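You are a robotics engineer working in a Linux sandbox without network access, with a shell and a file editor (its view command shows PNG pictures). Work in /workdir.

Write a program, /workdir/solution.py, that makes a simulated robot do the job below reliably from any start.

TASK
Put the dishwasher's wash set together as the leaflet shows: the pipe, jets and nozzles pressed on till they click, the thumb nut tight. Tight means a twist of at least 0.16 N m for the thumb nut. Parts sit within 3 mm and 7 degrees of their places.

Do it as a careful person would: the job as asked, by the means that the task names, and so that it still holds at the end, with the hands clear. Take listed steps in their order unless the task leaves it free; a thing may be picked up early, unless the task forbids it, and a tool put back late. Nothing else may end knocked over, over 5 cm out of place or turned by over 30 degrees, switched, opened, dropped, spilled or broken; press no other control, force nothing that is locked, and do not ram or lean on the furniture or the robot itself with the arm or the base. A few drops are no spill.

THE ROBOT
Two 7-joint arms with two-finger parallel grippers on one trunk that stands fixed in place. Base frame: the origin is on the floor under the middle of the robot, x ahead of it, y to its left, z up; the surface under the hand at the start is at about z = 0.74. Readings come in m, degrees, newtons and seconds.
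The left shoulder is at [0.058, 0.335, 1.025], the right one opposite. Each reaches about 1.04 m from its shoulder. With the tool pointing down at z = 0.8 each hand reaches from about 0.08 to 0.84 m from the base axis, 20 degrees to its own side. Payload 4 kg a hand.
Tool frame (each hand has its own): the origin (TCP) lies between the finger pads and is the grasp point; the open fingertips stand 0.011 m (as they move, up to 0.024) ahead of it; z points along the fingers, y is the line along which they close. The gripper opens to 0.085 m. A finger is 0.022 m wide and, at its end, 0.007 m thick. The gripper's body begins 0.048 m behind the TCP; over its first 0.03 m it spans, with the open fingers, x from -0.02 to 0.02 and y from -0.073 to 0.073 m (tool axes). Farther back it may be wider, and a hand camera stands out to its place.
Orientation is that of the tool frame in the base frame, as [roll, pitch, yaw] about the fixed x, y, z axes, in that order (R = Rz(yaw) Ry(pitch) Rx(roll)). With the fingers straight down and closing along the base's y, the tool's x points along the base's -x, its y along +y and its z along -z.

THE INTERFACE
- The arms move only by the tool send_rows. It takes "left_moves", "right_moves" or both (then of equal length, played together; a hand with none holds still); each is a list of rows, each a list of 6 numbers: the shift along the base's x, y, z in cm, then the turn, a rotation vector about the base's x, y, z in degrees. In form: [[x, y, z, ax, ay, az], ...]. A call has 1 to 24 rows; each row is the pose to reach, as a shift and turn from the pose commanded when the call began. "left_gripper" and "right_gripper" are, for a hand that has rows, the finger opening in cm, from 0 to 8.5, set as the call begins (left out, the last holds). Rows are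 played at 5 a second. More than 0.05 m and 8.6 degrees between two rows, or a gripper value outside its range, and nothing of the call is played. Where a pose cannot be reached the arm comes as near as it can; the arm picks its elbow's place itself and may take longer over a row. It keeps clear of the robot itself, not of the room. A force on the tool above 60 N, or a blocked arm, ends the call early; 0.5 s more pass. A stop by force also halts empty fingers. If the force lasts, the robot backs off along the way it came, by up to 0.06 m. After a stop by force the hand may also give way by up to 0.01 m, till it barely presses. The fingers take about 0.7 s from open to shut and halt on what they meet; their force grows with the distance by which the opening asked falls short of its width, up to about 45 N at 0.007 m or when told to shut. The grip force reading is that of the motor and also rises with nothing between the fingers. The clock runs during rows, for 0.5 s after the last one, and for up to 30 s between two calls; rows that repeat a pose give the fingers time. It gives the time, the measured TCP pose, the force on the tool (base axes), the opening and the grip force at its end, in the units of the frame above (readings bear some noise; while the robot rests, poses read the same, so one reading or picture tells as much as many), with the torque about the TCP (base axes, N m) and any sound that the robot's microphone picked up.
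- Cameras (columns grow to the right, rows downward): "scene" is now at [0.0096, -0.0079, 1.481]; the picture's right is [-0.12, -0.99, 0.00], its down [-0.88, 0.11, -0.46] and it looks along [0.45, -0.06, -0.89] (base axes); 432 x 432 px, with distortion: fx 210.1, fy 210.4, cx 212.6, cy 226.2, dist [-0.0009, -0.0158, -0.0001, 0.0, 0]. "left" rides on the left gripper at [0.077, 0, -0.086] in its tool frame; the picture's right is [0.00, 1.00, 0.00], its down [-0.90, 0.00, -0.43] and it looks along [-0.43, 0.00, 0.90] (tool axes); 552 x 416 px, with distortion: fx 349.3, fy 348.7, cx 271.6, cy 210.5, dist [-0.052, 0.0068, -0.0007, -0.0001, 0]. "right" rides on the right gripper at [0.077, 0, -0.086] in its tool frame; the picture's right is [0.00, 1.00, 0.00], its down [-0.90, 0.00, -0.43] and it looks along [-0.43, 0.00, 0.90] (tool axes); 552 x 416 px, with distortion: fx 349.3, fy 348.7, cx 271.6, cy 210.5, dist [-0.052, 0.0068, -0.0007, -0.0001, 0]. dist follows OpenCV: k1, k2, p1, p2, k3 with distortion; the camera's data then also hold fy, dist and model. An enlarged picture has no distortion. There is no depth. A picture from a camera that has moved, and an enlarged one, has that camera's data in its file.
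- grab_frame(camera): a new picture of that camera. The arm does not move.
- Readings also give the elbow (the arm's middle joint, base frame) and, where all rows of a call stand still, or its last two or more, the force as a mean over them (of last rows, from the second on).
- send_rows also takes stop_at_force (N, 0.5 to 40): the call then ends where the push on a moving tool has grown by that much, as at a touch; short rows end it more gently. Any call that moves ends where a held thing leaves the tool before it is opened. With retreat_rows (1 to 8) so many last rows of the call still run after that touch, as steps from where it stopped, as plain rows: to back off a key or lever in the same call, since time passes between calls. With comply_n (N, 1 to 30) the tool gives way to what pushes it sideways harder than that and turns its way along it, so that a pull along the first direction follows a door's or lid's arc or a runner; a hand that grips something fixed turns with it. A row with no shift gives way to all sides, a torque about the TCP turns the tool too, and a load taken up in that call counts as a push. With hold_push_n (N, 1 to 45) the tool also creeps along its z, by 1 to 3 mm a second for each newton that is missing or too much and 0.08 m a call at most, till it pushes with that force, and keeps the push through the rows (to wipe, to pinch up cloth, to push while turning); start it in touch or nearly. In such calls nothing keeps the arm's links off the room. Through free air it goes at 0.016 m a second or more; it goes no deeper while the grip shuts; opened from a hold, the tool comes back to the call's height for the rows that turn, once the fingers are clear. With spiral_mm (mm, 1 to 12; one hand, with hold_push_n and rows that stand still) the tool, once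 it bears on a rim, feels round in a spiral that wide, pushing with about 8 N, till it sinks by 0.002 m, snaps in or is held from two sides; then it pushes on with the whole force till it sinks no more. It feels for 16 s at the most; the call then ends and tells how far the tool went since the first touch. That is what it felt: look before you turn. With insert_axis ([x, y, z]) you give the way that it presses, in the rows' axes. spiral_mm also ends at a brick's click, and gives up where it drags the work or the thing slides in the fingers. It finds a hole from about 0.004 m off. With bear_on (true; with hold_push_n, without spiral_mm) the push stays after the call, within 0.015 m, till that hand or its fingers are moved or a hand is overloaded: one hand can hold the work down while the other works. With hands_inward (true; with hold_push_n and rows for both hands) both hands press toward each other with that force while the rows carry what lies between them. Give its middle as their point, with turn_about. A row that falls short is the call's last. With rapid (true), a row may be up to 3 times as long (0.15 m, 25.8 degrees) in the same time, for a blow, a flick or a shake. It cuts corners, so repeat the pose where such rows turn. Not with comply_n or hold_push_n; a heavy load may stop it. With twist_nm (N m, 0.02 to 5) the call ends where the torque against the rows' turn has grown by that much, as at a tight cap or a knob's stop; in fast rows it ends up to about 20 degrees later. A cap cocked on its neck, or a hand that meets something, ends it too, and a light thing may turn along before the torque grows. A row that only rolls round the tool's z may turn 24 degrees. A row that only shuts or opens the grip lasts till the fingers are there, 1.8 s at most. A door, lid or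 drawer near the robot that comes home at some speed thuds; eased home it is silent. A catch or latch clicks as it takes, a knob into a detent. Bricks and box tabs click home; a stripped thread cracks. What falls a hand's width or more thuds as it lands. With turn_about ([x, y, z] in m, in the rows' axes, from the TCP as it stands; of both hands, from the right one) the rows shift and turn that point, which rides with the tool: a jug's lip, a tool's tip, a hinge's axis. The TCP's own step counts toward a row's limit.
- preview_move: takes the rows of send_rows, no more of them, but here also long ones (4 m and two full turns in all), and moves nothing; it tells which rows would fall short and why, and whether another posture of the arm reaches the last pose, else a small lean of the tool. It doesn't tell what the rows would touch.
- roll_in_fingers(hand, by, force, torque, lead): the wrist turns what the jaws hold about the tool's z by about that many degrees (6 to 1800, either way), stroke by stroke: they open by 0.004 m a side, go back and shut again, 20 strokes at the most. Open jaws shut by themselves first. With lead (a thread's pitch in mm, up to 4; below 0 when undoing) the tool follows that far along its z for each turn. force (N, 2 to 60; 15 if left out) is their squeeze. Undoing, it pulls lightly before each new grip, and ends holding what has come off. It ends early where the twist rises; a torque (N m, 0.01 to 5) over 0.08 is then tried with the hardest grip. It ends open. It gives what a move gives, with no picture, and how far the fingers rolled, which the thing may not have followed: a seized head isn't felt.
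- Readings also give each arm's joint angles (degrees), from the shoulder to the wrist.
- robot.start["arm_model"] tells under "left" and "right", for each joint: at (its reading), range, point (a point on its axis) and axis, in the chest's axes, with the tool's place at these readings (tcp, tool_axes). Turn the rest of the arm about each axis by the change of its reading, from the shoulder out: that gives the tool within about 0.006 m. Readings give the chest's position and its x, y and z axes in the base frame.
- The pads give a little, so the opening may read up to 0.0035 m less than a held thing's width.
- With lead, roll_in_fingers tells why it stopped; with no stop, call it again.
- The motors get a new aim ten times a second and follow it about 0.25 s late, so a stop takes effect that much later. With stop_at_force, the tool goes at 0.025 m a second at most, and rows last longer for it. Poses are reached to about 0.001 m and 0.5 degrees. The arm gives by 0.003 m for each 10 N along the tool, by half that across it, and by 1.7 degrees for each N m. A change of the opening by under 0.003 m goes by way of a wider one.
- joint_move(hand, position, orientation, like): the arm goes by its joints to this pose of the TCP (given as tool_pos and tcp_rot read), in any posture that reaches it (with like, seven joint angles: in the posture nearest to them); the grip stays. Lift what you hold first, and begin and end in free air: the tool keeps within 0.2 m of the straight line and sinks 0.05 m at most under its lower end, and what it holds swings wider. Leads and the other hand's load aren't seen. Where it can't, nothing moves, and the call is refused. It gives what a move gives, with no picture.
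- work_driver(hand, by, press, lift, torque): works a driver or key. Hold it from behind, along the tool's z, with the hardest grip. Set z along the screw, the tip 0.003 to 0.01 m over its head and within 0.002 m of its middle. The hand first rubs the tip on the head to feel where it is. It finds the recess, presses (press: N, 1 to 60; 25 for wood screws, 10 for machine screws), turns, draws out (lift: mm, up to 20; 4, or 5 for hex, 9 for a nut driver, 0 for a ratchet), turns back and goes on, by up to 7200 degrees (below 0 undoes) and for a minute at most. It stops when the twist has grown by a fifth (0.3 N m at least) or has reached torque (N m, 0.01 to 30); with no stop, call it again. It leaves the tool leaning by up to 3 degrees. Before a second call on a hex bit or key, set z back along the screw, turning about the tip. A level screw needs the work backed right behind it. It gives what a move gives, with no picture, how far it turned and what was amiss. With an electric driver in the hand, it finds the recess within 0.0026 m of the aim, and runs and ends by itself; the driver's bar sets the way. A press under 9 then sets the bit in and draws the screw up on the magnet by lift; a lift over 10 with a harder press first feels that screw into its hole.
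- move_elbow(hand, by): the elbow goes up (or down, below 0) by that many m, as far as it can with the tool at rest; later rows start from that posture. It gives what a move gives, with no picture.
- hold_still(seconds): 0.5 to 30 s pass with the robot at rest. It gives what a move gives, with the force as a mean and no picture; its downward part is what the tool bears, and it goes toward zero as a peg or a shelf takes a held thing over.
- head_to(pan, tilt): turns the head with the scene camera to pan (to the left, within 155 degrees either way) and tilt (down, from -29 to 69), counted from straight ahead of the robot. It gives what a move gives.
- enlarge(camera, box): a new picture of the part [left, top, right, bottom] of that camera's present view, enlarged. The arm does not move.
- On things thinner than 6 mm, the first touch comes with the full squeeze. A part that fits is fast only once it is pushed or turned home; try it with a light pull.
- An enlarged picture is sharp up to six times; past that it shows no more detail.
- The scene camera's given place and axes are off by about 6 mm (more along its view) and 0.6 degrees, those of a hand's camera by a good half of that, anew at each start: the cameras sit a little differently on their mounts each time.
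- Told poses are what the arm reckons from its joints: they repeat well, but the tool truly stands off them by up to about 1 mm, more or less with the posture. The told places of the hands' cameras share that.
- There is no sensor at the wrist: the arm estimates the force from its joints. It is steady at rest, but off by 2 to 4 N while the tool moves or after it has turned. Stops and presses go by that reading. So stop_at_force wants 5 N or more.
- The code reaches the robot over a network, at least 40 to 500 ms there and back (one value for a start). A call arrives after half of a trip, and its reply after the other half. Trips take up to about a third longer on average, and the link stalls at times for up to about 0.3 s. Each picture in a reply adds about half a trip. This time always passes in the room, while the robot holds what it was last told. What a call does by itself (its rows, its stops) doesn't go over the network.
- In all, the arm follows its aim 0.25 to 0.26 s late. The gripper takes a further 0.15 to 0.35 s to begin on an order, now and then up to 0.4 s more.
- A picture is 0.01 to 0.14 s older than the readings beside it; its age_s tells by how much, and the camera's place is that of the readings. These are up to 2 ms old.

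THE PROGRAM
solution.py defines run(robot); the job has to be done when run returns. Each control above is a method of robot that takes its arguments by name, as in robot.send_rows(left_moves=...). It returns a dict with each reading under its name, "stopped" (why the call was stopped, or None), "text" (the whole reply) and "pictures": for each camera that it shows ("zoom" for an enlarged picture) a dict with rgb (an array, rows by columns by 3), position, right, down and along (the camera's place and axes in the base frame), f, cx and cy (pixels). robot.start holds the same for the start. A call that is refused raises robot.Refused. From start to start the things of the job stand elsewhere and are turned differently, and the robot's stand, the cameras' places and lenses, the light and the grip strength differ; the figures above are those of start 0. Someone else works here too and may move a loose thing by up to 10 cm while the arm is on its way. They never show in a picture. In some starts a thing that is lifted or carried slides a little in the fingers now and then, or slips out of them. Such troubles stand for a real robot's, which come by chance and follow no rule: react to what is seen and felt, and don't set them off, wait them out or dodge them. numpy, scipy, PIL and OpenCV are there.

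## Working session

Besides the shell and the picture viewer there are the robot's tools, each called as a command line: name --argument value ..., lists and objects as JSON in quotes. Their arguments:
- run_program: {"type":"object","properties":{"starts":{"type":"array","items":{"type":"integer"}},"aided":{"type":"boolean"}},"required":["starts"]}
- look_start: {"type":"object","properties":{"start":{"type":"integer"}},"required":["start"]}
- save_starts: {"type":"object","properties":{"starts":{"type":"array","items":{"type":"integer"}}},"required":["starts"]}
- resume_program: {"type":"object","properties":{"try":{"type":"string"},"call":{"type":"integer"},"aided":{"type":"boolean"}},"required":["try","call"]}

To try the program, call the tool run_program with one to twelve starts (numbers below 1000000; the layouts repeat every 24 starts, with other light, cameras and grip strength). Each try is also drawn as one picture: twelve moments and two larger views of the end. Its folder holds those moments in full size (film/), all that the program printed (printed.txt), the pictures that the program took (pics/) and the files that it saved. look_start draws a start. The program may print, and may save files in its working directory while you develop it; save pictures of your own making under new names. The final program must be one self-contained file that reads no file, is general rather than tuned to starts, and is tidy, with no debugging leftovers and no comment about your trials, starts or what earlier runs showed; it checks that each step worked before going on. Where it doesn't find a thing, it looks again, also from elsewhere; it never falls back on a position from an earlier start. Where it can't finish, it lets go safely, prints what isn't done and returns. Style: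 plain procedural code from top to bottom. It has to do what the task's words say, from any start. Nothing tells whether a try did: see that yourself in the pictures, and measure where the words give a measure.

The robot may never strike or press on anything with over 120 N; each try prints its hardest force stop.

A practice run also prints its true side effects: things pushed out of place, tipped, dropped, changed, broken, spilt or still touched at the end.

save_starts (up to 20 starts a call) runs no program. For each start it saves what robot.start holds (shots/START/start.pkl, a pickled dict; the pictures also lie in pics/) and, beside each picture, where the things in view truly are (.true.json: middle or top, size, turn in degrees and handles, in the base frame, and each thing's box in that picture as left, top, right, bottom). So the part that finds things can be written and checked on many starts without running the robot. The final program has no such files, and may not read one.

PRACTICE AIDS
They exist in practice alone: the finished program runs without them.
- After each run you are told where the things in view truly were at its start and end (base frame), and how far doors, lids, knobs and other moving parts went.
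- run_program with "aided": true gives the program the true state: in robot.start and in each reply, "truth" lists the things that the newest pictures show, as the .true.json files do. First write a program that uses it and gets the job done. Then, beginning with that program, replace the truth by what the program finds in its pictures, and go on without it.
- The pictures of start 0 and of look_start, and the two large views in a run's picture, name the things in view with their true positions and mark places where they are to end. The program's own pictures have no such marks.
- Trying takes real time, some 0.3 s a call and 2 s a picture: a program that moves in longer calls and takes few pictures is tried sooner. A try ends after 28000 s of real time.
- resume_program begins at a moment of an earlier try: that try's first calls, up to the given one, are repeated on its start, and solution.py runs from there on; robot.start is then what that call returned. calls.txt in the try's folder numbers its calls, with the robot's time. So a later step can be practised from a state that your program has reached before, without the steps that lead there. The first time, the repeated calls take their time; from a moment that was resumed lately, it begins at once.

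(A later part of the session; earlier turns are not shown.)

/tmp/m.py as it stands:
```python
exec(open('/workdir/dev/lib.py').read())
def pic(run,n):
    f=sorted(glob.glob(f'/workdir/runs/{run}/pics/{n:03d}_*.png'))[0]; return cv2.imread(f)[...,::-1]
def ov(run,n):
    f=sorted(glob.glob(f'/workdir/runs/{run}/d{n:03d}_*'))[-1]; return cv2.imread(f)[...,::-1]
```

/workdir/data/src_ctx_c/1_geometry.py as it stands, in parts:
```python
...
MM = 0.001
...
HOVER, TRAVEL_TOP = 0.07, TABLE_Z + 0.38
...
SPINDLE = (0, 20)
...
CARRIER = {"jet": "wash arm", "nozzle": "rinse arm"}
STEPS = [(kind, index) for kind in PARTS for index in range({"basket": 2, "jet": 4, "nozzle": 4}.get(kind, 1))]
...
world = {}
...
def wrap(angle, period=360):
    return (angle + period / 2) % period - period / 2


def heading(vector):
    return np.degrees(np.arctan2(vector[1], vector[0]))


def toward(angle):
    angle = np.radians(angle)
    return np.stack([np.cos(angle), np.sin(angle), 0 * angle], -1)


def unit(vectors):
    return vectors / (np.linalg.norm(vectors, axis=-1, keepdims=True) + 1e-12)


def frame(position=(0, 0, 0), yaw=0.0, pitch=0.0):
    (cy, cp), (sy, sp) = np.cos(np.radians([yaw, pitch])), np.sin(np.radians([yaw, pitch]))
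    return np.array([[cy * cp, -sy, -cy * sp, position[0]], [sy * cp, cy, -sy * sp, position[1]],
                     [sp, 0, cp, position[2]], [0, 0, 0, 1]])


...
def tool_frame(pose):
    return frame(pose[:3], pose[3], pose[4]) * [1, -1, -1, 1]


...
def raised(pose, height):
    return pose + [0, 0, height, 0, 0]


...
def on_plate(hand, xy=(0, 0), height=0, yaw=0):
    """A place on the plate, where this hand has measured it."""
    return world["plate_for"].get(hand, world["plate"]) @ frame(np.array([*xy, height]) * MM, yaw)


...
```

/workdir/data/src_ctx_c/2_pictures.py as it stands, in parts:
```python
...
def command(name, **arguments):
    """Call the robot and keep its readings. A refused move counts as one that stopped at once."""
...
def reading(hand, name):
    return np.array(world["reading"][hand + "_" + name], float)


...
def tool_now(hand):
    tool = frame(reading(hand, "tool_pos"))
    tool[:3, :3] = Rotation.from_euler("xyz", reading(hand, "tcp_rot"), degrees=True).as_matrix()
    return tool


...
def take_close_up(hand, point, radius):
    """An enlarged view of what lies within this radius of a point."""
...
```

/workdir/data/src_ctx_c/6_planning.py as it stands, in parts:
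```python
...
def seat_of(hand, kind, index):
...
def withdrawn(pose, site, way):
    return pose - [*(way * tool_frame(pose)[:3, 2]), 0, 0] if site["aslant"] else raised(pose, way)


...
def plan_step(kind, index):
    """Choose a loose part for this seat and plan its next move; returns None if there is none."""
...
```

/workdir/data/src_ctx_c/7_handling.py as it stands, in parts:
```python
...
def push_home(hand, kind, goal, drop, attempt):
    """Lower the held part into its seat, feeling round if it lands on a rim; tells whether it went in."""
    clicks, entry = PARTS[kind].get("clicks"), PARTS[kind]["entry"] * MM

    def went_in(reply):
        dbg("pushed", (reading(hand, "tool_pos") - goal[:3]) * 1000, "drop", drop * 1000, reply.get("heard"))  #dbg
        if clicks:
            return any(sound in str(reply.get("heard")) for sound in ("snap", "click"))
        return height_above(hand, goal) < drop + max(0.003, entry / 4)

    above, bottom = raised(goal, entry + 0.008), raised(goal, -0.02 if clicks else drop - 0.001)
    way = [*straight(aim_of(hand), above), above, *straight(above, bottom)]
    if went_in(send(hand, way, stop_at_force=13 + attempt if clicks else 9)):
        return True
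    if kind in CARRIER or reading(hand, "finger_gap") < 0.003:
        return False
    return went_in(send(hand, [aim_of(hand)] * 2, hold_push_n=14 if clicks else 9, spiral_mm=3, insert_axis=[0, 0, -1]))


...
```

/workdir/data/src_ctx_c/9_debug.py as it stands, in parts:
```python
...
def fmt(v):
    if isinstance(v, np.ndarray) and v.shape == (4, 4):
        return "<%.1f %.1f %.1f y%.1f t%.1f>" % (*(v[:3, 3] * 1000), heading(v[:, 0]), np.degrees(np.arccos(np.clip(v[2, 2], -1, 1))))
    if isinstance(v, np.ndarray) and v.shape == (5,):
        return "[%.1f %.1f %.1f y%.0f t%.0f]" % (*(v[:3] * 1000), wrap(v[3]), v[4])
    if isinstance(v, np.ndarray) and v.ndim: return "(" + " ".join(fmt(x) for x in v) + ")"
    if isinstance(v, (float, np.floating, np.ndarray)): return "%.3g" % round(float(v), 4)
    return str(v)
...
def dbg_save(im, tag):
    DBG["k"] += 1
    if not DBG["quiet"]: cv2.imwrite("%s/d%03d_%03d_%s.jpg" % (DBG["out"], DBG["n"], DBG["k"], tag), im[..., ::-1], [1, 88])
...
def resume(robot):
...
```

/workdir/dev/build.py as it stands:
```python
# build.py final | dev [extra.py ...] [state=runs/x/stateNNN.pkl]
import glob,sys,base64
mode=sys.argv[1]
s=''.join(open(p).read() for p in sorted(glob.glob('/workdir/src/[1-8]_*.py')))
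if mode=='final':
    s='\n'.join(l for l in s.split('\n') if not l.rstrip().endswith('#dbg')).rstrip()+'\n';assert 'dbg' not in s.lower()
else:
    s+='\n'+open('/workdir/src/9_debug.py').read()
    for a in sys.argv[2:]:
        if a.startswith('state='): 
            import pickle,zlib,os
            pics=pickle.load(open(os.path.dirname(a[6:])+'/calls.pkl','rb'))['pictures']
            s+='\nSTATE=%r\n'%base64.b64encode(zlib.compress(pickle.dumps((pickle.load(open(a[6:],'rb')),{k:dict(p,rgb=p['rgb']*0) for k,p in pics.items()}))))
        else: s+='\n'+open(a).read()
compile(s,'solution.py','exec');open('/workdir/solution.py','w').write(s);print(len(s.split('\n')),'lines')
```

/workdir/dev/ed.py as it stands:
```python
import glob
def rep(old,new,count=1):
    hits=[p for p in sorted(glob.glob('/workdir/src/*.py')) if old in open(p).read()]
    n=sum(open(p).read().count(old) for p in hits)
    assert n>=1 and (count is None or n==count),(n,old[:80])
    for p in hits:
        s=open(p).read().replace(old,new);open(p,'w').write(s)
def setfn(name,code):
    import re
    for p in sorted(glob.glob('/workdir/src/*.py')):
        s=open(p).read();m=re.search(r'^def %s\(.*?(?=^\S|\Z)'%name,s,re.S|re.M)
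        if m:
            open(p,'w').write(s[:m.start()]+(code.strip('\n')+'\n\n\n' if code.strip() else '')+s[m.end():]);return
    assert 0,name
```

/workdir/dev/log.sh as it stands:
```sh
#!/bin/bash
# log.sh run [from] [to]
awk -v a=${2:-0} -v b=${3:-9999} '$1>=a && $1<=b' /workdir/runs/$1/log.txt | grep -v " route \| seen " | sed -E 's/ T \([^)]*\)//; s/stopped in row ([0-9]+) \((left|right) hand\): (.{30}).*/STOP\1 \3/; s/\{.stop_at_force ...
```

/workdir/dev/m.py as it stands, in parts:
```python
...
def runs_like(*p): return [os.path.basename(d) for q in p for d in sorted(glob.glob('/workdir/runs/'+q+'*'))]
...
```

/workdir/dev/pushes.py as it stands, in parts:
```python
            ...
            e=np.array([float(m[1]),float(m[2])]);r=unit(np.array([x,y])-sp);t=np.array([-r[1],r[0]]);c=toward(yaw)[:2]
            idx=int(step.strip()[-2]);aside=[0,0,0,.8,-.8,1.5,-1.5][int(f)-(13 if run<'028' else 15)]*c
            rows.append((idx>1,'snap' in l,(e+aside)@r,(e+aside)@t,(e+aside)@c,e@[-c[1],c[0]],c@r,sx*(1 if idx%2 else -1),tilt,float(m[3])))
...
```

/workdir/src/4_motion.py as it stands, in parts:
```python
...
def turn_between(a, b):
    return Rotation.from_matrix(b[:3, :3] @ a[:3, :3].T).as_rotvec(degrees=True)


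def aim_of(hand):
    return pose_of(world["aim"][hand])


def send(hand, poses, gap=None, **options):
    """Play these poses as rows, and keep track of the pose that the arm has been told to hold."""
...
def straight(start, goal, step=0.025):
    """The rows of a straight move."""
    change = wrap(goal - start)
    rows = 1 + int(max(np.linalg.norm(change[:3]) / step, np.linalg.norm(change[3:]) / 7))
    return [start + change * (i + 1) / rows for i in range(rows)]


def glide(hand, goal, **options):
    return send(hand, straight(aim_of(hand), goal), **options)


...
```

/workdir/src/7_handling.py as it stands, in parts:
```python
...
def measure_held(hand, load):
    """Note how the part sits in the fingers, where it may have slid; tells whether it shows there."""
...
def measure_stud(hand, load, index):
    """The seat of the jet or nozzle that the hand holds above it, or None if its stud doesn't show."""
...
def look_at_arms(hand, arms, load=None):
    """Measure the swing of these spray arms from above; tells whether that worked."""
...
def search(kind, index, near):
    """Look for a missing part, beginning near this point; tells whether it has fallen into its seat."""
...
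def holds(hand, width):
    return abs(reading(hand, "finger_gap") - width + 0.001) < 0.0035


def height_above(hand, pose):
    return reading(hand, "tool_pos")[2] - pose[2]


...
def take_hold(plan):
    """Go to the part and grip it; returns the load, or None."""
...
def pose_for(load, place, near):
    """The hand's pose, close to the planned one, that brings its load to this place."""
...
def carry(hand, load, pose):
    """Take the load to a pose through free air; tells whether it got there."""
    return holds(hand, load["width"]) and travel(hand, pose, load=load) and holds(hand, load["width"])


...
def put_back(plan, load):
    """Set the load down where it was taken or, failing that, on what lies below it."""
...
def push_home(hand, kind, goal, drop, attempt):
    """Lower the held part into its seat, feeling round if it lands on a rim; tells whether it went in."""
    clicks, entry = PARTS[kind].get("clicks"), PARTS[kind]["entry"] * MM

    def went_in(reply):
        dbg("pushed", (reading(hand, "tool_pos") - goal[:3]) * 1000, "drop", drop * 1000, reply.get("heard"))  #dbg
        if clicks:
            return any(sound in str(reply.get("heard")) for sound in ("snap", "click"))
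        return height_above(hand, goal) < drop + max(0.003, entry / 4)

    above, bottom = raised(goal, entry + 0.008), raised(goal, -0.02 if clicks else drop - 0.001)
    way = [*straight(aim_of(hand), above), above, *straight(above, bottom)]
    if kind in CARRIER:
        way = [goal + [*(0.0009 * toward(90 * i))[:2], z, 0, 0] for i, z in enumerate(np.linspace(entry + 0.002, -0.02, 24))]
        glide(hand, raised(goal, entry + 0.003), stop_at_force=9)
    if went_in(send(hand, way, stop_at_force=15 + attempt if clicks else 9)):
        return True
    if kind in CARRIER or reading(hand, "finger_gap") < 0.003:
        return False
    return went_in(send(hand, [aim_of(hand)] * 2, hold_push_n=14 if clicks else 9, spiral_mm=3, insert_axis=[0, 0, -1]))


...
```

```bash
cd /workdir; cat runs/027_start79/printed.txt | cut -c1-900; grep "=====" runs/025_start79/log.txt | tail -8; ls runs/027_start79; python - <<'E'
exec(open('/workdir/dev/m.py').read())
for run in runs_like('022','025'):
    if run=='022_start50': continue
    step='';out=[]
    L=open(f'runs/{run}/log.txt').read().split('\n')
    w=pickle.load(open(sorted(glob.glob(f'runs/{run}/state*'))[-1],'rb'));world.update(w);sp=on_plate(None,SPINDLE)[:2,3]*1000
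    for l in L:
        if '=====' in l: step=l.split('=====')[1]; first=True
        if 'nozzle' not in step or int(step.strip()[-2])<2: continue
        if m:=re.search(r"force': (1[3-9])\} \[(\S+) (\S+) (\S+) y(\S+) t(\S+)\]",l): f,x,y,z,yaw,tilt=map(float,m.groups())
        if m:=re.search(r' stud \d+ <(\S+) (\S+) .*> (\S+)',l): sx,sy,q=float(m[1]),float(m[2]),float(m[3])
        if m:=re.search(r'pushed \((\S+) (\S+) (\S+)\)',l):
            r=unit(np.array([x,y])-sp);idx=int(step.strip()[-2])
            out.append(('| c%4.0f t%2.0f sr%4.1f '%(wrap(yaw-heading(r)),tilt,sx*(1 if idx%2 else -1)) if first else '')+('OK' if 'snap' in l else 'x')+'%.0f'%float(m[3]));first=False
    print(run[-2:],*out)
E
```

```text
True
9 (0.147 0.0748 8.76) (-0.7 0.1 -0.5) None; 6 (0.947 -0.425 5.36) (1.1 -0.9 -0.2) None; 3 (0.147 0.0748 2.66) (2.8 1.4 0.6) None; 0 (0.447 -0.0252 0.358) (1.1 -0.1 1.1) None; -3 (0.347 0.0748 -1.44) (-0.7 -1.1 4.2) None; snap
True
183 386 ===== ('nozzle', 0)
197 412 ===== ('nozzle', 1)
228 464 ===== ('nozzle', 2)
262 515 ===== ('nozzle', 3)
281 546 ===== ('nut', 0)
294 569 ===== tighten
375 772 ===== straighten
386 792 ===== end
calls.pkl
calls.txt
d002_001_things.jpg
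d003_002_fit_part.jpg
d003_003_fit_part.jpg
d008_004_fit_part.jpg
d008_005_fit_part.jpg
d008_006_fit_part.jpg
d008_007_fit_part.jpg
d008_008_fit_part.jpg
d008_009_fit_part.jpg
d008_010_fit_part.jpg
d008_011_fit_part.jpg
d008_012_fit_part.jpg
d008_013_fit_part.jpg
d009_014_measure_stud.jpg
d012_015_side.jpg
d013_016_own.jpg
d016_017_side.jpg
d017_018_own.jpg
d020_019_side.jpg
d021_020_own.jpg
d026_021_fit_part.jpg
d026_022_fit_part.jpg
film
film.png
log.txt
pics
printed.txt
solution.py
48
49 | c-163 t-0 sr 0.7 x-1 x-1 OK-7 | c  -0 t-1 sr-0.6 OK-8
51 | c -15 t-10 sr 0.4 OK-7 | c -16 t37 sr 0.8 x-2 OK-10
52
53 | c 164 t-1 sr 0.1 OK-7 | c  14 t-0 sr 0.6 OK-7
54 | c-164 t-0 sr 0.0 OK-7 | c 165 t-0 sr 0.1 OK-8
55
56
57 | c -14 t-1 sr-0.5 x0 OK-7 | c  30 t19 sr 0.4 x-10 OK-10
58
59
72 | c-180 t-1 sr-1.3 OK-8 | c  -0 t 0 sr 1.3 x-4 OK-7
73 | c-164 t-1 sr-0.0 OK-8 | c  -1 t-1 sr 0.7 OK-8
74 | c-179 t 1 sr-0.6 OK-6 | c -15 t-1 sr 0.8 OK-11
75 | c 164 t10 sr-0.7 x-1 x-1 OK-8 | c -16 t36 sr 0.9 x-5 x-1 x-3 x-9 x-10 x-1 x-1 x-9 OK-10
76 | c 164 t-0 sr-0.8 OK-8 | c  30 t20 sr 0.7 OK-9
77 | c  -0 t-1 sr 1.3 OK-7 | c-180 t 0 sr-0.4 OK-7
78 | c-164 t 0 sr-1.2 OK-7 | c  -1 t20 sr 0.8 OK-9
79 | c-180 t-0 sr 0.3 x-0 x-1 x-3 x-3 OK-11 | c -16 t 1 sr 0.4 x-2 OK-10
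80 | c   1 t-2 sr 0.1 OK-8 | c -15 t20 sr-0.2 x-1 x-4 x-18 OK-10
81 | c-164 t 1 sr-1.2 x0 OK-7 | c  31 t19 sr 1.5 x-20 x-21 OK-10
82 | c 149 t-0 sr-0.9 OK-6 | c-149 t-10 sr-0.2 x-0 x-4 x-1 x-1 OK-7
83 | c-165 t-1 sr-0.8 OK-7 | c  -1 t-0 sr 1.0 x-1 OK-7
```

```bash
cd /workdir; python - <<'E'
exec(open('dev/ed.py').read())
rep('''    if kind in CARRIER:
        way = [goal + [*(0.0009 * toward(90 * i))[:2], z, 0, 0] for i, z in enumerate(np.linspace(entry + 0.002, -0.02, 24))]
        glide(hand, raised(goal, entry + 0.003), stop_at_force=9)
''','')
rep('stop_at_force=15 + attempt if clicks else 9','stop_at_force=13 + attempt if clicks else 9')
E
sed -i "s/(13 if run<'028' else 15)/(15 if run[:3]=='028' else 13)/" dev/pushes.py
cat > dev/x_map.py <<'E'
def run(robot):
    resume(robot)
    kind, index = [s for s in STEPS if s not in world["done"]][0]
    plan = plan_step(kind, index); hand = plan["hand"]; load = take_hold(plan)
    glide(hand, withdrawn(aim_of(hand), plan["source"], HOVER))
    rise = plan["target"]["rise"]
    for a, b in [(-.8, 0), (-.4, 0), (-1.2, 0), (0, 0), (-1.6, 0), (.4, 0), (-2, 0), (.8, 0), (-.8, .5), (-.8, -.5), (-.8, 1), (-.8, -1), (-.8, 0), (-.4, 0), (0, 0)]:
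        for _ in range(2):
            hover = raised(pose_for(load, seat_of(hand, kind, index), plan["put"]), rise)
            hover[:3] -= toward(hover[3]) * (0.002 + rise * np.tan(np.radians(max(0, hover[4]))))
            before = load["hold"].copy()
            if not (carry(hand, load, hover) and measure_held(hand, load)): print("lost"); return
            model = seat_of(hand, kind, index)
            seat = measure_stud(hand, load, index)
            if seat is not None: break
            look_at_arms(hand, [CARRIER[kind]], load)
        c, s = toward(hover[3]), toward(hover[3] + 90)
        goal0 = pose_for(load, seat, hover)
        goal = pose_for(load, frame(MM * (a * c + b * s)) @ seat, hover)
        above = raised(goal, 0.009)
        send(hand, [*straight(aim_of(hand), above), above, above, above]); f0 = reading(hand, "wrist_force"); e = (reading(hand, "tool_pos") - goal0[:3]) * 1000
        low = raised(goal, -0.0015)
        r = send(hand, [*straight(above, low, 0.004), low, low, low])
        dbg_save(take_close_up(hand, seat[:3, 3], 0.02)["rgb"], "own")
        print("aim %4.1f %4.1f got %4.1f %4.1f z %4.1f Fz %4.1f" % (a, b, e @ c, e @ s, height_above(hand, goal) * 1000, (reading(hand, "wrist_force") - f0)[2]), "stud %4.1f %4.1f" % tuple((seat - model)[:3, 3] @ v * 1000 for v in (c, s)), "hold", fmt(load["hold"][:3, 3] * 1000), "t%.1f" % goal[4], r.get("heard") or "")
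        glide(hand, raised(aim_of(hand), hover[2] - aim_of(hand)[2]))
E
python dev/build.py dev dev/x_map.py state=runs/025_start79/state228.pkl
```

```text
2194 lines
```

resume_program --try "025_start79" --call 228

```text
start 79: the program ran to its end; ended at 617 s after 126 calls; force stops 0; side effects: lv nozzle1 is still touched; picture: runs/029_start79/film.png
truly, at the start (base frame, m): sump plate middle [0.441, -0.019, 0.844], turned -90.0 degrees; filter basket middle [0.594, 0.422, 0.768], turned -96.0 degrees; filter basket middle [0.409, -0.407, 0.768], turned 109.0 degrees; bearing ring middle [0.458, 0.489, 0.745], turned -140.0 degrees; wash arm middle [0.62, 0.236, 0.752], turned 9.0 degrees; spacer middle [0.739, 0.06, 0.752], turned 149.0 degrees; rinse arm middle [0.702, -0.319, 0.75], turned -71.0 degrees; overflow pipe middle [0.576, -0.515, 0.771], turned 83.0 degrees; wash jet middle [0.396, 0.289, 0.748], turned 33.0 degrees; wash jet middle [0.689, 0.013, 0.748], turned 89.0 degrees; wash jet middle [0.33, 0.212, 0.748], turned 144.0 degrees; wash jet middle [0.609, 0.062, 0.748], turned -84.0 degrees; rinse nozzle middle [0.49, -0.292, 0.748], turned -17.0 degrees; rinse nozzle middle [0.589, -0.259, 0.748], turned 155.0 degrees; rinse nozzle middle [0.553, -0.376, 0.748], turned 27.0 degrees; rinse nozzle middle [0.666, -0.138, 0.748], turned -79.0 degrees
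truly, at the end (base frame, m): sump plate middle [0.441, -0.019, 0.844], turned -90.0 degrees; filter basket middle [0.401, 0.091, 0.782], turned 90.0 degrees; filter basket middle [0.4, -0.129, 0.782], turned -90.0 degrees; wash arm middle [0.461, -0.02, 0.88], turned -90.0 degrees; rinse arm middle [0.461, -0.019, 0.926], turned -11.0 degrees; overflow pipe middle [0.383, -0.019, 0.821], turned 128.0 degrees; wash jet middle [0.462, -0.145, 0.893], turned -11.0 degrees; wash jet middle [0.462, -0.085, 0.893], turned 60.0 degrees; wash jet middle [0.461, 0.105, 0.893], turned 129.0 degrees; rinse nozzle middle [0.404, -0.009, 0.939], turned 4.0 degrees; rinse nozzle middle [0.349, 0.002, 0.969], turned -156.0 degrees; thumb nut middle [0.337, -0.489, 0.748], turned 85.0 degrees
aim -0.8  0.0 got -1.2  0.1 z -0.9 Fz  1.8 stud  0.4 -0.3 hold (0.133 0.132 26.1) t-0.2 
aim -0.4  0.0 got -0.5 -0.5 z -1.0 Fz  2.3 stud  0.5  0.3 hold (-0.078 0.161 27) t-3.6 
aim -1.2  0.0 got -1.6 -0.0 z -0.2 Fz  2.0 stud  0.2  0.2 hold (1 0.147 25.7) t-3.5 
aim  0.0  0.0 got -0.3 -0.0 z  0.3 Fz  3.5 stud  0.2  0.0 hold (2.9 0.15 24.1) t-7.7 
aim -1.6  0.0 got -1.6  0.5 z  1.0 Fz  5.3 stud  0.2 -0.4 hold (3.79 0.112 23.9) t-12.3 
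aim  0.4  0.0 got  0.2  0.0 z  0.6 Fz  6.8 stud  0.8  0.4 hold (3.84 0.0872 24.4) t-15.7 
aim -2.0  0.0 got -1.8 -0.2 z  0.4 Fz  5.2 stud  0.6 -3.7 hold (3.89 0.0741 24.7) t-17.8 
aim  0.8  0.0 got  0.7 -0.4 z  0.0 Fz  3.9 stud  0.2 -0.3 hold (4.37 0.0557 24.2) t-17.8 
aim -0.8  0.5 got -0.9  0.6 z -0.1 Fz  3.4 stud  0.7  9.3 hold (4.43 0.0488 24) t-17.5 
aim -0.8 -0.5 got -0.8 -0.2 z -0.2 Fz  2.9 stud  0.1 -0.1 hold (4.72 0.07 23.8) t-17.8 
aim -0.8  1.0 got -0.5  1.1 z -0.3 Fz  3.9 stud  0.7 -0.8 hold (4.54 0.0808 25) t-20.8 
aim -0.8 -1.0 got -1.3 -0.6 z  0.5 Fz  5.2 stud  0.4 -0.1 hold (4.81 0.0277 25.1) t-23.2 
aim -0.8  0.0 got -1.3  0.3 z -1.5 Fz -0.3 stud  0.9 -7.4 hold (4.95 0.0198 25.2) t-24.8 
aim -0.4  0.0 got -0.6 -0.5 z -0.7 Fz  2.1 stud  0.9  0.2 hold (5.23 0.0944 25) t-26.2 
aim  0.0  0.0 got  0.1 -0.3 z -1.2 Fz  2.0 stud  0.3  0.4 hold (5.22 0.127 25.1) t-26.4
```

```bash
cd /workdir; grep -n "def mont" -A12 dev/lib.py; python - <<'E'
import cv2,glob,numpy as np
fs=sorted(glob.glob('runs/029_start79/*own.jpg'))[:6]
ims=[cv2.resize(cv2.imread(f),(460,346)) for f in fs]
f2=sorted(glob.glob('runs/027_start79/*side.jpg'))
ims+=[cv2.resize(cv2.imread(f),(460,346)) for f in f2]
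cv2.imwrite('/tmp/a.png',np.vstack([np.hstack(ims[i:i+3]) for i in (0,3,6)]))
E
```

```text
25:def mont(ims,cols,fn='/tmp/a.png',sc=1):
26-    ims=[cv2.resize(i,None,fx=sc,fy=sc,interpolation=cv2.INTER_AREA) for i in ims]
27-    h=max(i.shape[0] for i in ims);w=max(i.shape[1] for i in ims);M=np.zeros((h*((len(ims)+cols-1)//cols),w*cols,3),np.uint8)
28-    for k,i in enumerate(ims): M[k//cols*h:k//cols*h+i.shape[0],k%cols*w:k%cols*w+i.shape[1]]=i
29-    cv2.imwrite(fn,M[...,::-1])
```

View /tmp/a.png

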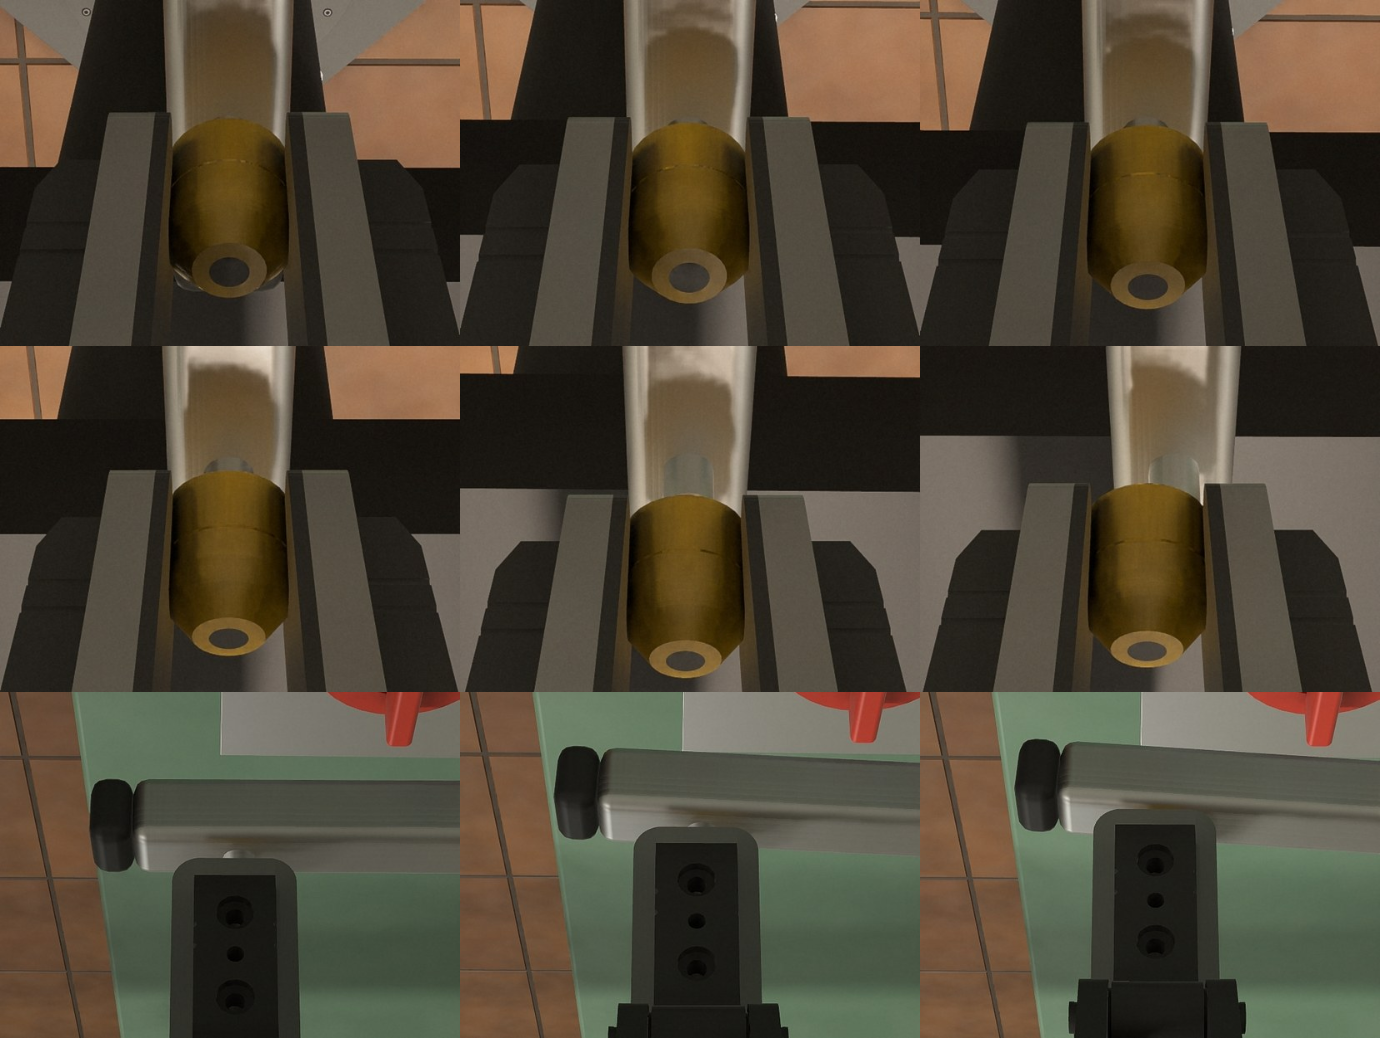

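```bash
cd /workdir; cat > dev/x_map.py <<'E'
TRIALS = [(a, 0, t, 13) for t in (0, 3) for a in (-.6, 0, .6, 1.2, -1.2)]
def run(robot):
    resume(robot)
    kind, index = [s for s in STEPS if s not in world["done"]][0]
    load = None
    for a, b, t, force in TRIALS:
        while load is None:
            plan = plan_step(kind, index)
            if plan is None or plan["purpose"] != "seat": print("no plan"); return
            hand = plan["hand"]; load = take_hold(plan)
            if load: glide(hand, withdrawn(aim_of(hand), plan["source"], HOVER))
        rise = plan["target"]["rise"]
        for _ in range(3):
            hover = raised(pose_for(load, seat_of(hand, kind, index), plan["put"]), rise)
            hover[:3] -= toward(hover[3]) * (0.002 + rise * np.tan(np.radians(max(0, hover[4]))))
            if not (carry(hand, load, hover) and measure_held(hand, load)): print("lost"); return
            model = seat_of(hand, kind, index)
            seat = measure_stud(hand, load, index)
            if seat is not None: break
            look_at_arms(hand, [CARRIER[kind]], load)
        out = heading((seat - on_plate(hand, SPINDLE))[:, 3])
        c, s = toward(out), toward(out + 90)
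        goal = pose_for(load, frame(MM * (a * c + b * s)) @ seat, hover)
        tip = (tool_frame(goal) @ load["hold"])[:3, 3]
        goal[4] -= t * (c @ toward(goal[3]))
        goal[:3] += tip - (tool_frame(goal) @ load["hold"])[:3, 3]
        above, bottom = raised(goal, 0.015), raised(goal, -0.02)
        r = send(hand, [*straight(aim_of(hand), above), above, *straight(above, bottom)], stop_at_force=force)
        e = (reading(hand, "tool_pos") - goal[:3]) * 1000
        line = "out %4.1f %4.1f t%d f%d %s end %4.1f %4.1f %4.1f" % (a, b, t, force, (r.get("heard") or "----"), e @ c, e @ s, e[2]) + " stud %4.1f %4.1f" % tuple((seat - model)[:3, 3] @ v * 1000 for v in (c, s))
        r = glide(hand, raised(aim_of(hand), hover[2] - aim_of(hand)[2]), stop_at_force=30)
        before = load["hold"].copy()
        if not holds(hand, load["width"]) or r["stopped"]: print(line, "stuck", r["stopped"], r.get("heard")); return
        measure_held(hand, load)
        lean = pose_for(load, seat, hover)[4] - plan["put"][4]
        print(line, "lean %.1f" % lean, r.get("heard") or "")
        if abs(lean) > 5:
            put_back(plan, load); load = None
E
python dev/build.py dev dev/x_map.py state=runs/025_start79/state228.pkl
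```

```text
2206 lines
```

resume_program --try "025_start79" --call 228

```text
start 79: the program ran to its end; ended at 591 s after 76 calls; force stops 0; side effects: lv nozzle1 is still touched; picture: runs/030_start79/film.png
truly, at the start (base frame, m): sump plate middle [0.441, -0.019, 0.844], turned -90.0 degrees; filter basket middle [0.594, 0.422, 0.768], turned -96.0 degrees; filter basket middle [0.409, -0.407, 0.768], turned 109.0 degrees; bearing ring middle [0.458, 0.489, 0.745], turned -140.0 degrees; wash arm middle [0.62, 0.236, 0.752], turned 9.0 degrees; spacer middle [0.739, 0.06, 0.752], turned 149.0 degrees; rinse arm middle [0.702, -0.319, 0.75], turned -71.0 degrees; overflow pipe middle [0.576, -0.515, 0.771], turned 83.0 degrees; wash jet middle [0.396, 0.289, 0.748], turned 33.0 degrees; wash jet middle [0.689, 0.013, 0.748], turned 89.0 degrees; wash jet middle [0.33, 0.212, 0.748], turned 144.0 degrees; wash jet middle [0.609, 0.062, 0.748], turned -84.0 degrees; rinse nozzle middle [0.49, -0.292, 0.748], turned -17.0 degrees; rinse nozzle middle [0.589, -0.259, 0.748], turned 155.0 degrees; rinse nozzle middle [0.553, -0.376, 0.748], turned 27.0 degrees; rinse nozzle middle [0.666, -0.138, 0.748], turned -79.0 degrees
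truly, at the end (base frame, m): sump plate middle [0.441, -0.019, 0.844], turned -90.0 degrees; filter basket middle [0.401, 0.091, 0.782], turned 90.0 degrees; filter basket middle [0.4, -0.129, 0.782], turned -90.0 degrees; wash arm middle [0.461, -0.02, 0.88], turned -90.0 degrees; rinse arm middle [0.461, -0.019, 0.926], turned 10.0 degrees; overflow pipe middle [0.383, -0.019, 0.821], turned 128.0 degrees; wash jet middle [0.46, -0.145, 0.893], turned -12.0 degrees; wash jet middle [0.461, -0.085, 0.893], turned 60.0 degrees; wash jet middle [0.462, 0.105, 0.893], turned 128.0 degrees; wash jet middle [0.462, 0.045, 0.893], turned -100.0 degrees; rinse nozzle middle [0.404, -0.03, 0.939], turned 31.0 degrees; rinse nozzle middle [0.351, -0.039, 0.968], turned -157.0 degrees; thumb nut middle [0.337, -0.489, 0.748], turned 85.0 degrees
out -0.6  0.0 t0 f13 snap end  0.5 -0.3 -7.3 stud -0.1  0.3 lean -2.1 pop
out  0.0  0.0 t0 f13 snap end -0.7 -1.4 -5.4 stud -0.6  0.5 lean -2.2 pop
out  0.6  0.0 t0 f13 snap end -0.7 -1.3 -6.2 stud -0.7  0.8 lean -4.4 pop
out  1.2  0.0 t0 f13 snap end -1.1 -0.4 -6.2 stud -0.9  0.8 lean -8.7 pop
out -1.2  0.0 t0 f13 snap end  1.0 -0.7 -6.5 stud -1.0  1.1 lean -0.0 pop
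out -0.6  0.0 t3 f13 snap end  0.4 -0.6 -7.9 stud -0.6  0.1 lean -0.4 pop
out  0.0  0.0 t3 f13 ---- end  0.7 -0.3 -0.6 stud -0.8  1.2 lean -2.4 
out  0.6  0.0 t3 f13 snap end -0.7 -0.8 -6.5 stud -0.4 13.2 lean -3.8 pop
out  1.2  0.0 t3 f13 snap end -1.4 -0.9 -6.9 stud -0.6  0.4 lean -3.9 pop
out -1.2  0.0 t3 f13 snap end  0.6 -0.8 -6.5 stud -0.8  1.1 lean -2.7 pop
```

```bash
cd /workdir; sed -i 's/^TRIALS = .*/TRIALS = [(a, 0, 0, f) for a in (0, -.3, .3, 0, -.3, .3, 0, -.3, .3, 0) for f in (12, 18, 26)]/; s/ + " stud %4.1f %4.1f".*//' dev/x_map.py
python dev/build.py dev dev/x_map.py state=runs/025_start79/state228.pkl
```

```text
2206 lines
```

resume_program --try "025_start79" --call 228

```text
start 79: the program ran to its end; ended at 618 s after 89 calls; force stops 0; side effects: lv nozzle1 is still touched; picture: runs/031_start79/film.png
truly, at the start (base frame, m): sump plate middle [0.441, -0.019, 0.844], turned -90.0 degrees; filter basket middle [0.594, 0.422, 0.768], turned -96.0 degrees; filter basket middle [0.409, -0.407, 0.768], turned 109.0 degrees; bearing ring middle [0.458, 0.489, 0.745], turned -140.0 degrees; wash arm middle [0.62, 0.236, 0.752], turned 9.0 degrees; spacer middle [0.739, 0.06, 0.752], turned 149.0 degrees; rinse arm middle [0.702, -0.319, 0.75], turned -71.0 degrees; overflow pipe middle [0.576, -0.515, 0.771], turned 83.0 degrees; wash jet middle [0.396, 0.289, 0.748], turned 33.0 degrees; wash jet middle [0.689, 0.013, 0.748], turned 89.0 degrees; wash jet middle [0.33, 0.212, 0.748], turned 144.0 degrees; wash jet middle [0.609, 0.062, 0.748], turned -84.0 degrees; rinse nozzle middle [0.49, -0.292, 0.748], turned -17.0 degrees; rinse nozzle middle [0.589, -0.259, 0.748], turned 155.0 degrees; rinse nozzle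 middle [0.553, -0.376, 0.748], turned 27.0 degrees; rinse nozzle middle [0.666, -0.138, 0.748], turned -79.0 degrees
truly, at the end (base frame, m): sump plate middle [0.441, -0.019, 0.844], turned -90.0 degrees; filter basket middle [0.401, 0.091, 0.782], turned 90.0 degrees; filter basket middle [0.4, -0.129, 0.782], turned -90.0 degrees; wash arm middle [0.461, -0.02, 0.88], turned -91.0 degrees; rinse arm middle [0.461, -0.019, 0.926], turned -9.0 degrees; overflow pipe middle [0.383, -0.019, 0.821], turned 128.0 degrees; wash jet middle [0.458, -0.145, 0.893], turned -13.0 degrees; wash jet middle [0.464, 0.105, 0.893], turned 127.0 degrees; wash jet middle [0.463, 0.045, 0.893], turned -101.0 degrees; rinse nozzle middle [0.404, -0.01, 0.939], turned 4.0 degrees; rinse nozzle middle [0.346, -0.007, 0.97], turned -167.0 degrees; thumb nut middle [0.337, -0.489, 0.748], turned 85.0 degrees
out  0.0  0.0 t0 f12 ---- end -0.3 -0.0 -20.6 lean -0.4 
out  0.0  0.0 t0 f18 snap end -0.2 -1.3 -11.4 lean -2.7 pop
out  0.0  0.0 t0 f26 ---- end -0.8 -2.5 -7.6 lean -2.1 
out -0.3  0.0 t0 f12 ---- end  1.0 -1.1 -6.8 lean -1.1 
out -0.3  0.0 t0 f18 ---- end -1.0 -0.8 -6.0 lean -0.9 
out -0.3  0.0 t0 f26 ---- end  0.6 -3.0 -9.5 lean -4.6 
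out  0.3  0.0 t0 f12 ---- end  0.7 -0.9 -0.5 lean -5.1 
out  0.3  0.0 t0 f18 ---- end -0.7 -2.4 -3.9 lean -1.1 
out  0.3  0.0 t0 f26 snap end -0.4 -2.6 -9.8 lean -2.0 pop
out  0.0  0.0 t0 f12 snap end  0.3 -1.9 -5.9 lean -2.0 pop
out  0.0  0.0 t0 f18 ---- end -1.4 -2.0 -4.3 lean -1.9 
lost
```

```bash
cd /workdir; cat > dev/x_noise.py <<'E'
def run(robot):
    resume(robot)
    kind, index = [s for s in STEPS if s not in world["done"]][0]
    plan = plan_step(kind, index); hand = plan["hand"]; load = take_hold(plan)
    glide(hand, withdrawn(aim_of(hand), plan["source"], HOVER))
    rise = plan["target"]["rise"]
    hover = raised(pose_for(load, seat_of(hand, kind, index), plan["put"]), rise)
    carry(hand, load, hover); measure_held(hand, load)
    model = seat_of(hand, kind, index)
    def show(tag, pic=True):
        t = tool_now(hand); a = world["aim"][hand]
        seat = measure_stud(hand, load, index) if pic else None
        print(tag, "dev %4.1f %4.1f %4.1f" % tuple((t - a)[:3, 3] * 1000), "rot %4.1f %4.1f %4.1f" % tuple(turn_between(a, t)), "stud %5.2f %5.2f" % tuple((seat - model)[:2, 3] * 1000) if seat is not None else "")
    show("first")
    for _ in range(3): send(hand, [aim_of(hand)]); show("same ")
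    for _ in range(2): command("hold_still", seconds=1); show("still", False)
    for s in (1, -1, 1, -1): send(hand, [raised(aim_of(hand), s * 0.0002)]); show("tiny ")
    for s in (1, -1, 1, -1): send(hand, [raised(aim_of(hand), s * 0.002)]); show("2mm  ")
    for s in (1, -1, 1, -1): send(hand, [raised(aim_of(hand), s * 0.02)], stop_at_force=10); show("20mm ")
    for s in (1, -1, 1, -1): send(hand, [raised(aim_of(hand), s * 0.005)], comply_n=10); show("compl", False)
E
python dev/build.py dev dev/x_noise.py state=runs/025_start79/state228.pkl
```

```text
2188 lines
```

resume_program --try "025_start79" --call 228

```text
start 79: the program ran to its end; ended at 510 s after 45 calls; force stops 0; side effects: lv nozzle1 is still touched; picture: runs/032_start79/film.png
truly, at the start (base frame, m): sump plate middle [0.441, -0.019, 0.844], turned -90.0 degrees; filter basket middle [0.594, 0.422, 0.768], turned -96.0 degrees; filter basket middle [0.409, -0.407, 0.768], turned 109.0 degrees; bearing ring middle [0.458, 0.489, 0.745], turned -140.0 degrees; wash arm middle [0.62, 0.236, 0.752], turned 9.0 degrees; spacer middle [0.739, 0.06, 0.752], turned 149.0 degrees; rinse arm middle [0.702, -0.319, 0.75], turned -71.0 degrees; overflow pipe middle [0.576, -0.515, 0.771], turned 83.0 degrees; wash jet middle [0.396, 0.289, 0.748], turned 33.0 degrees; wash jet middle [0.689, 0.013, 0.748], turned 89.0 degrees; wash jet middle [0.33, 0.212, 0.748], turned 144.0 degrees; wash jet middle [0.609, 0.062, 0.748], turned -84.0 degrees; rinse nozzle middle [0.49, -0.292, 0.748], turned -17.0 degrees; rinse nozzle middle [0.589, -0.259, 0.748], turned 155.0 degrees; rinse nozzle middle [0.553, -0.376, 0.748], turned 27.0 degrees; rinse nozzle middle [0.666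, -0.138, 0.748], turned -79.0 degrees
truly, at the end (base frame, m): sump plate middle [0.441, -0.019, 0.844], turned -90.0 degrees; filter basket middle [0.401, 0.091, 0.782], turned 90.0 degrees; filter basket middle [0.4, -0.129, 0.782], turned -90.0 degrees; wash arm middle [0.461, -0.02, 0.88], turned -90.0 degrees; rinse arm middle [0.46, -0.019, 0.926], turned 0.0 degrees; overflow pipe middle [0.383, -0.019, 0.821], turned 128.0 degrees; wash jet middle [0.461, -0.145, 0.893], turned -12.0 degrees; wash jet middle [0.461, 0.105, 0.893], turned 129.0 degrees; rinse nozzle middle [0.402, -0.02, 0.938], turned 13.0 degrees; rinse nozzle middle [0.348, -0.019, 0.969], turned -156.0 degrees; thumb nut middle [0.337, -0.489, 0.748], turned 85.0 degrees
first dev -0.3  0.1  0.4 rot -0.0  0.1  0.1 stud  0.01 -0.23
same  dev -0.1  0.1  0.5 rot -0.0  0.1 -0.0 stud  0.19 -0.22
same  dev -0.1  0.1  0.5 rot -0.0  0.1 -0.0 stud  0.19 -0.20
same  dev -0.1  0.1  0.5 rot -0.0  0.1 -0.0 stud  0.20 -0.20
still dev -0.1  0.1  0.5 rot -0.0  0.1 -0.0 
still dev -0.1  0.1  0.5 rot -0.0  0.1 -0.0 
tiny  dev -0.1  0.1  0.3 rot -0.0  0.1 -0.0 stud  0.21 -0.18
tiny  dev -0.1  0.1  0.5 rot -0.0  0.1 -0.0 stud  0.21 -0.18
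tiny  dev -0.1  0.1  0.3 rot -0.0  0.1 -0.0 stud  0.21 -0.18
tiny  dev -0.1  0.1  0.5 rot -0.0  0.1 -0.0 stud  0.21 -0.19
2mm   dev -0.3  0.1  0.8 rot -0.0  0.1 -0.0 stud -0.08 -0.26
2mm   dev  0.0  0.1  0.1 rot -0.1  0.1 -0.0 stud  0.45 -0.21
2mm   dev -0.1  0.3  0.9 rot -0.0  0.1 -0.0 stud  0.09 -0.05
2mm   dev  0.0 -0.0  0.2 rot -0.1  0.1 -0.0 stud  0.40 -0.30
20mm  dev -0.1  0.4  0.8 rot -0.0  0.1 -0.0 stud  0.01 -0.23
20mm  dev  0.0  0.5 -0.2 rot -0.1  0.1 -0.0 stud  0.54 -0.27
20mm  dev -0.2  0.3  0.7 rot -0.0  0.1 -0.0 stud -0.09 -0.29
20mm  dev  0.2  0.7  0.6 rot -0.0  0.1 -0.0 stud  0.28 -0.03
compl dev -0.1  0.4  0.1 rot -0.0  0.1 -0.0 
compl dev  0.1  0.5  0.3 rot -0.1  0.1 -0.0 
compl dev  0.0  0.5  0.5 rot -0.0  0.1 -0.0 
compl dev -0.1  0.6 -0.2 rot -0.1  0.1 -0.0
```

```bash
cd /workdir; dev/log.sh 030_start79 6 16; echo; dev/log.sh 031_start79 6 30; sed -i 's/^TRIALS = .*/TRIALS = [(-.3, b, 0, 13) for _ in range(6) for b in (.5, 1, 0, -.5, -1)]/' dev/x_map.py
python dev/build.py dev dev/x_map.py state=runs/025_start79/state228.pkl
```

```text
8 480 held nozzle (-0.0326 -0.139 0.0663) -0.569 1
9 480 stud 96 <0.1 -0.3 0.0 y0.0 t0.0> 0.979
10 484    >  f13 [348.9 -19.8 948.9 y0 t-0] F (0.7 -0.2 2.6) gap 13.6 heard: snap STOP4 the force on the tool changed 
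11 487    >  f30 [349.4 -19.5 986.8 y0 t-0] F (-1.1 0.8 0.2) gap 13.6 heard: pop
12 487 held nozzle (0.13 -0.0139 0.967) -1.52 1
14 489 held nozzle (1.13 -0.0161 1.22) 0.0836 0.969
15 489 stud 96 <0.6 -0.5 0.0 y-0.0 t0.0> 0.979
16 494    >  f13 [349.3 -19.1 948.6 y0 t-2] F (-0.1 -0.4 3.7) gap 13.6 heard: snap STOP4 the force on the tool changed 

8 483 held nozzle (0.0098 -0.13 0.044) -0.503 1
9 483 stud 96 <0.2 -0.4 0.0 y0.0 t0.0> 0.99
10 487    >  f12 [349.0 -20.1 936.3 y0 t-0] F (0.6 0.5 -0.7) gap 13.9
11 490    >  f30 [348.6 -20.0 989.2 y0 t-1] F (-1.7 0.2 0.1) gap 13.9
12 490 held nozzle (0.443 -0.0002 0.563) 0.145 1
14 492 held nozzle (0.221 -0.0075 0.354) 0.317 1
15 492 stud 96 <2.4 -14.0 0.0 y-0.0 t0.0> 0.385
17 497 swing rinse arm 186 <0.0 0.2 -0.1 y-15.7 t0.0> 0.763
19 500 held nozzle (0.111 0.0031 0.138) 0.0827 1
20 500 stud 96 <0.6 0.4 0.0 y0.0 t0.0> 0.99
21 504    >  f18 [352.7 11.6 944.4 y-0 t1] F (0.1 -0.3 15.2) gap 13.6 heard: snap
22 507    >  f30 [351.6 10.7 988.5 y0 t0] F (-0.1 0 -0.3) gap 13.6 heard: pop
23 507 held nozzle (1.24 0.0622 2.17) -2.73 1
25 509 held nozzle (-0.611 0.0004 -0.938) -1.13 1
26 509 stud 96 <0.8 -1.5 0.0 y-0.0 t0.0> 0.969
27 514    >  f26 [354.3 11.0 947.0 y0 t-3] F (-1.6 0 21.6) gap 13.6
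28 516    >  f30 [352.3 8.5 986.3 y0 t-4] F (0.2 -0.5 -0.1) gap 13.6
29 516 held nozzle (-1.59 0.0954 0.964) 1.75 1
2206 lines
```

resume_program --try "025_start79" --call 228

```text
start 79: the program ran to its end; ended at 707 s after 139 calls; force stops 0; side effects: lv nozzle1 is still touched; picture: runs/033_start79/film.png
truly, at the start (base frame, m): sump plate middle [0.441, -0.019, 0.844], turned -90.0 degrees; filter basket middle [0.594, 0.422, 0.768], turned -96.0 degrees; filter basket middle [0.409, -0.407, 0.768], turned 109.0 degrees; bearing ring middle [0.458, 0.489, 0.745], turned -140.0 degrees; wash arm middle [0.62, 0.236, 0.752], turned 9.0 degrees; spacer middle [0.739, 0.06, 0.752], turned 149.0 degrees; rinse arm middle [0.702, -0.319, 0.75], turned -71.0 degrees; overflow pipe middle [0.576, -0.515, 0.771], turned 83.0 degrees; wash jet middle [0.396, 0.289, 0.748], turned 33.0 degrees; wash jet middle [0.689, 0.013, 0.748], turned 89.0 degrees; wash jet middle [0.33, 0.212, 0.748], turned 144.0 degrees; wash jet middle [0.609, 0.062, 0.748], turned -84.0 degrees; rinse nozzle middle [0.49, -0.292, 0.748], turned -17.0 degrees; rinse nozzle middle [0.589, -0.259, 0.748], turned 155.0 degrees; rinse nozzle middle [0.553, -0.376, 0.748], turned 27.0 degrees; rinse nozzle middle [0.666, -0.138, 0.748], turned -79.0 degrees
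truly, at the end (base frame, m): sump plate middle [0.441, -0.019, 0.844], turned -90.0 degrees; filter basket middle [0.401, 0.091, 0.782], turned 90.0 degrees; filter basket middle [0.4, -0.129, 0.782], turned -90.0 degrees; wash arm middle [0.461, -0.019, 0.88], turned -91.0 degrees; rinse arm middle [0.461, -0.019, 0.926], turned 3.0 degrees; overflow pipe middle [0.383, -0.019, 0.821], turned 128.0 degrees; wash jet middle [0.459, -0.144, 0.893], turned -13.0 degrees; wash jet middle [0.46, -0.084, 0.893], turned 59.0 degrees; wash jet middle [0.464, 0.106, 0.893], turned 128.0 degrees; rinse nozzle middle [0.403, -0.023, 0.939], turned 18.0 degrees; rinse nozzle middle [0.348, -0.019, 0.97], turned -153.0 degrees; thumb nut middle [0.337, -0.489, 0.748], turned 85.0 degrees
out -0.3  0.5 t0 f13 ---- end  0.3 -0.7 -4.0 lean -0.3 
out -0.3  1.0 t0 f13 ---- end  0.6 -0.9 -1.0 lean -1.5 
out -0.3  0.0 t0 f13 ---- end  0.7 -1.0 -3.5 lean -0.7 
out -0.3 -0.5 t0 f13 snap end  0.6 -0.4 -7.3 lean -0.4 pop
out -0.3 -1.0 t0 f13 ---- end -1.3 -0.2 -1.2 lean 1.7 
out -0.3  0.5 t0 f13 snap end  1.1 -1.6 -8.5 lean 3.2 pop
out -0.3  1.0 t0 f13 ---- end -0.5 -1.3 -1.5 lean 3.4 
out -0.3  0.0 t0 f13 ---- end -0.6 -0.4 -1.6 lean 4.1 
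out -0.3 -0.5 t0 f13 snap end  1.2 -0.5 -8.5 lean 6.3 pop
out -0.3 -1.0 t0 f13 ---- end -1.5 -1.1 -4.1 lean 0.1 
out -0.3  0.5 t0 f13 ---- end -0.5 -0.4 -2.4 lean 8.7 
out -0.3  1.0 t0 f13 ---- end -0.3 -1.4 -2.3 lean -0.6 
out -0.3  0.0 t0 f13 snap end  0.1 -0.8 -6.9 lean -3.0 pop
out -0.3 -0.5 t0 f13 ---- end -0.6 -0.6 -0.6 lean -4.7 
out -0.3 -1.0 t0 f13 ---- end  0.1 -0.6 -15.0 lean -5.5 
out -0.3  0.5 t0 f13 ---- end -3.3 -0.8 -5.5 lean -0.9 
lost
```

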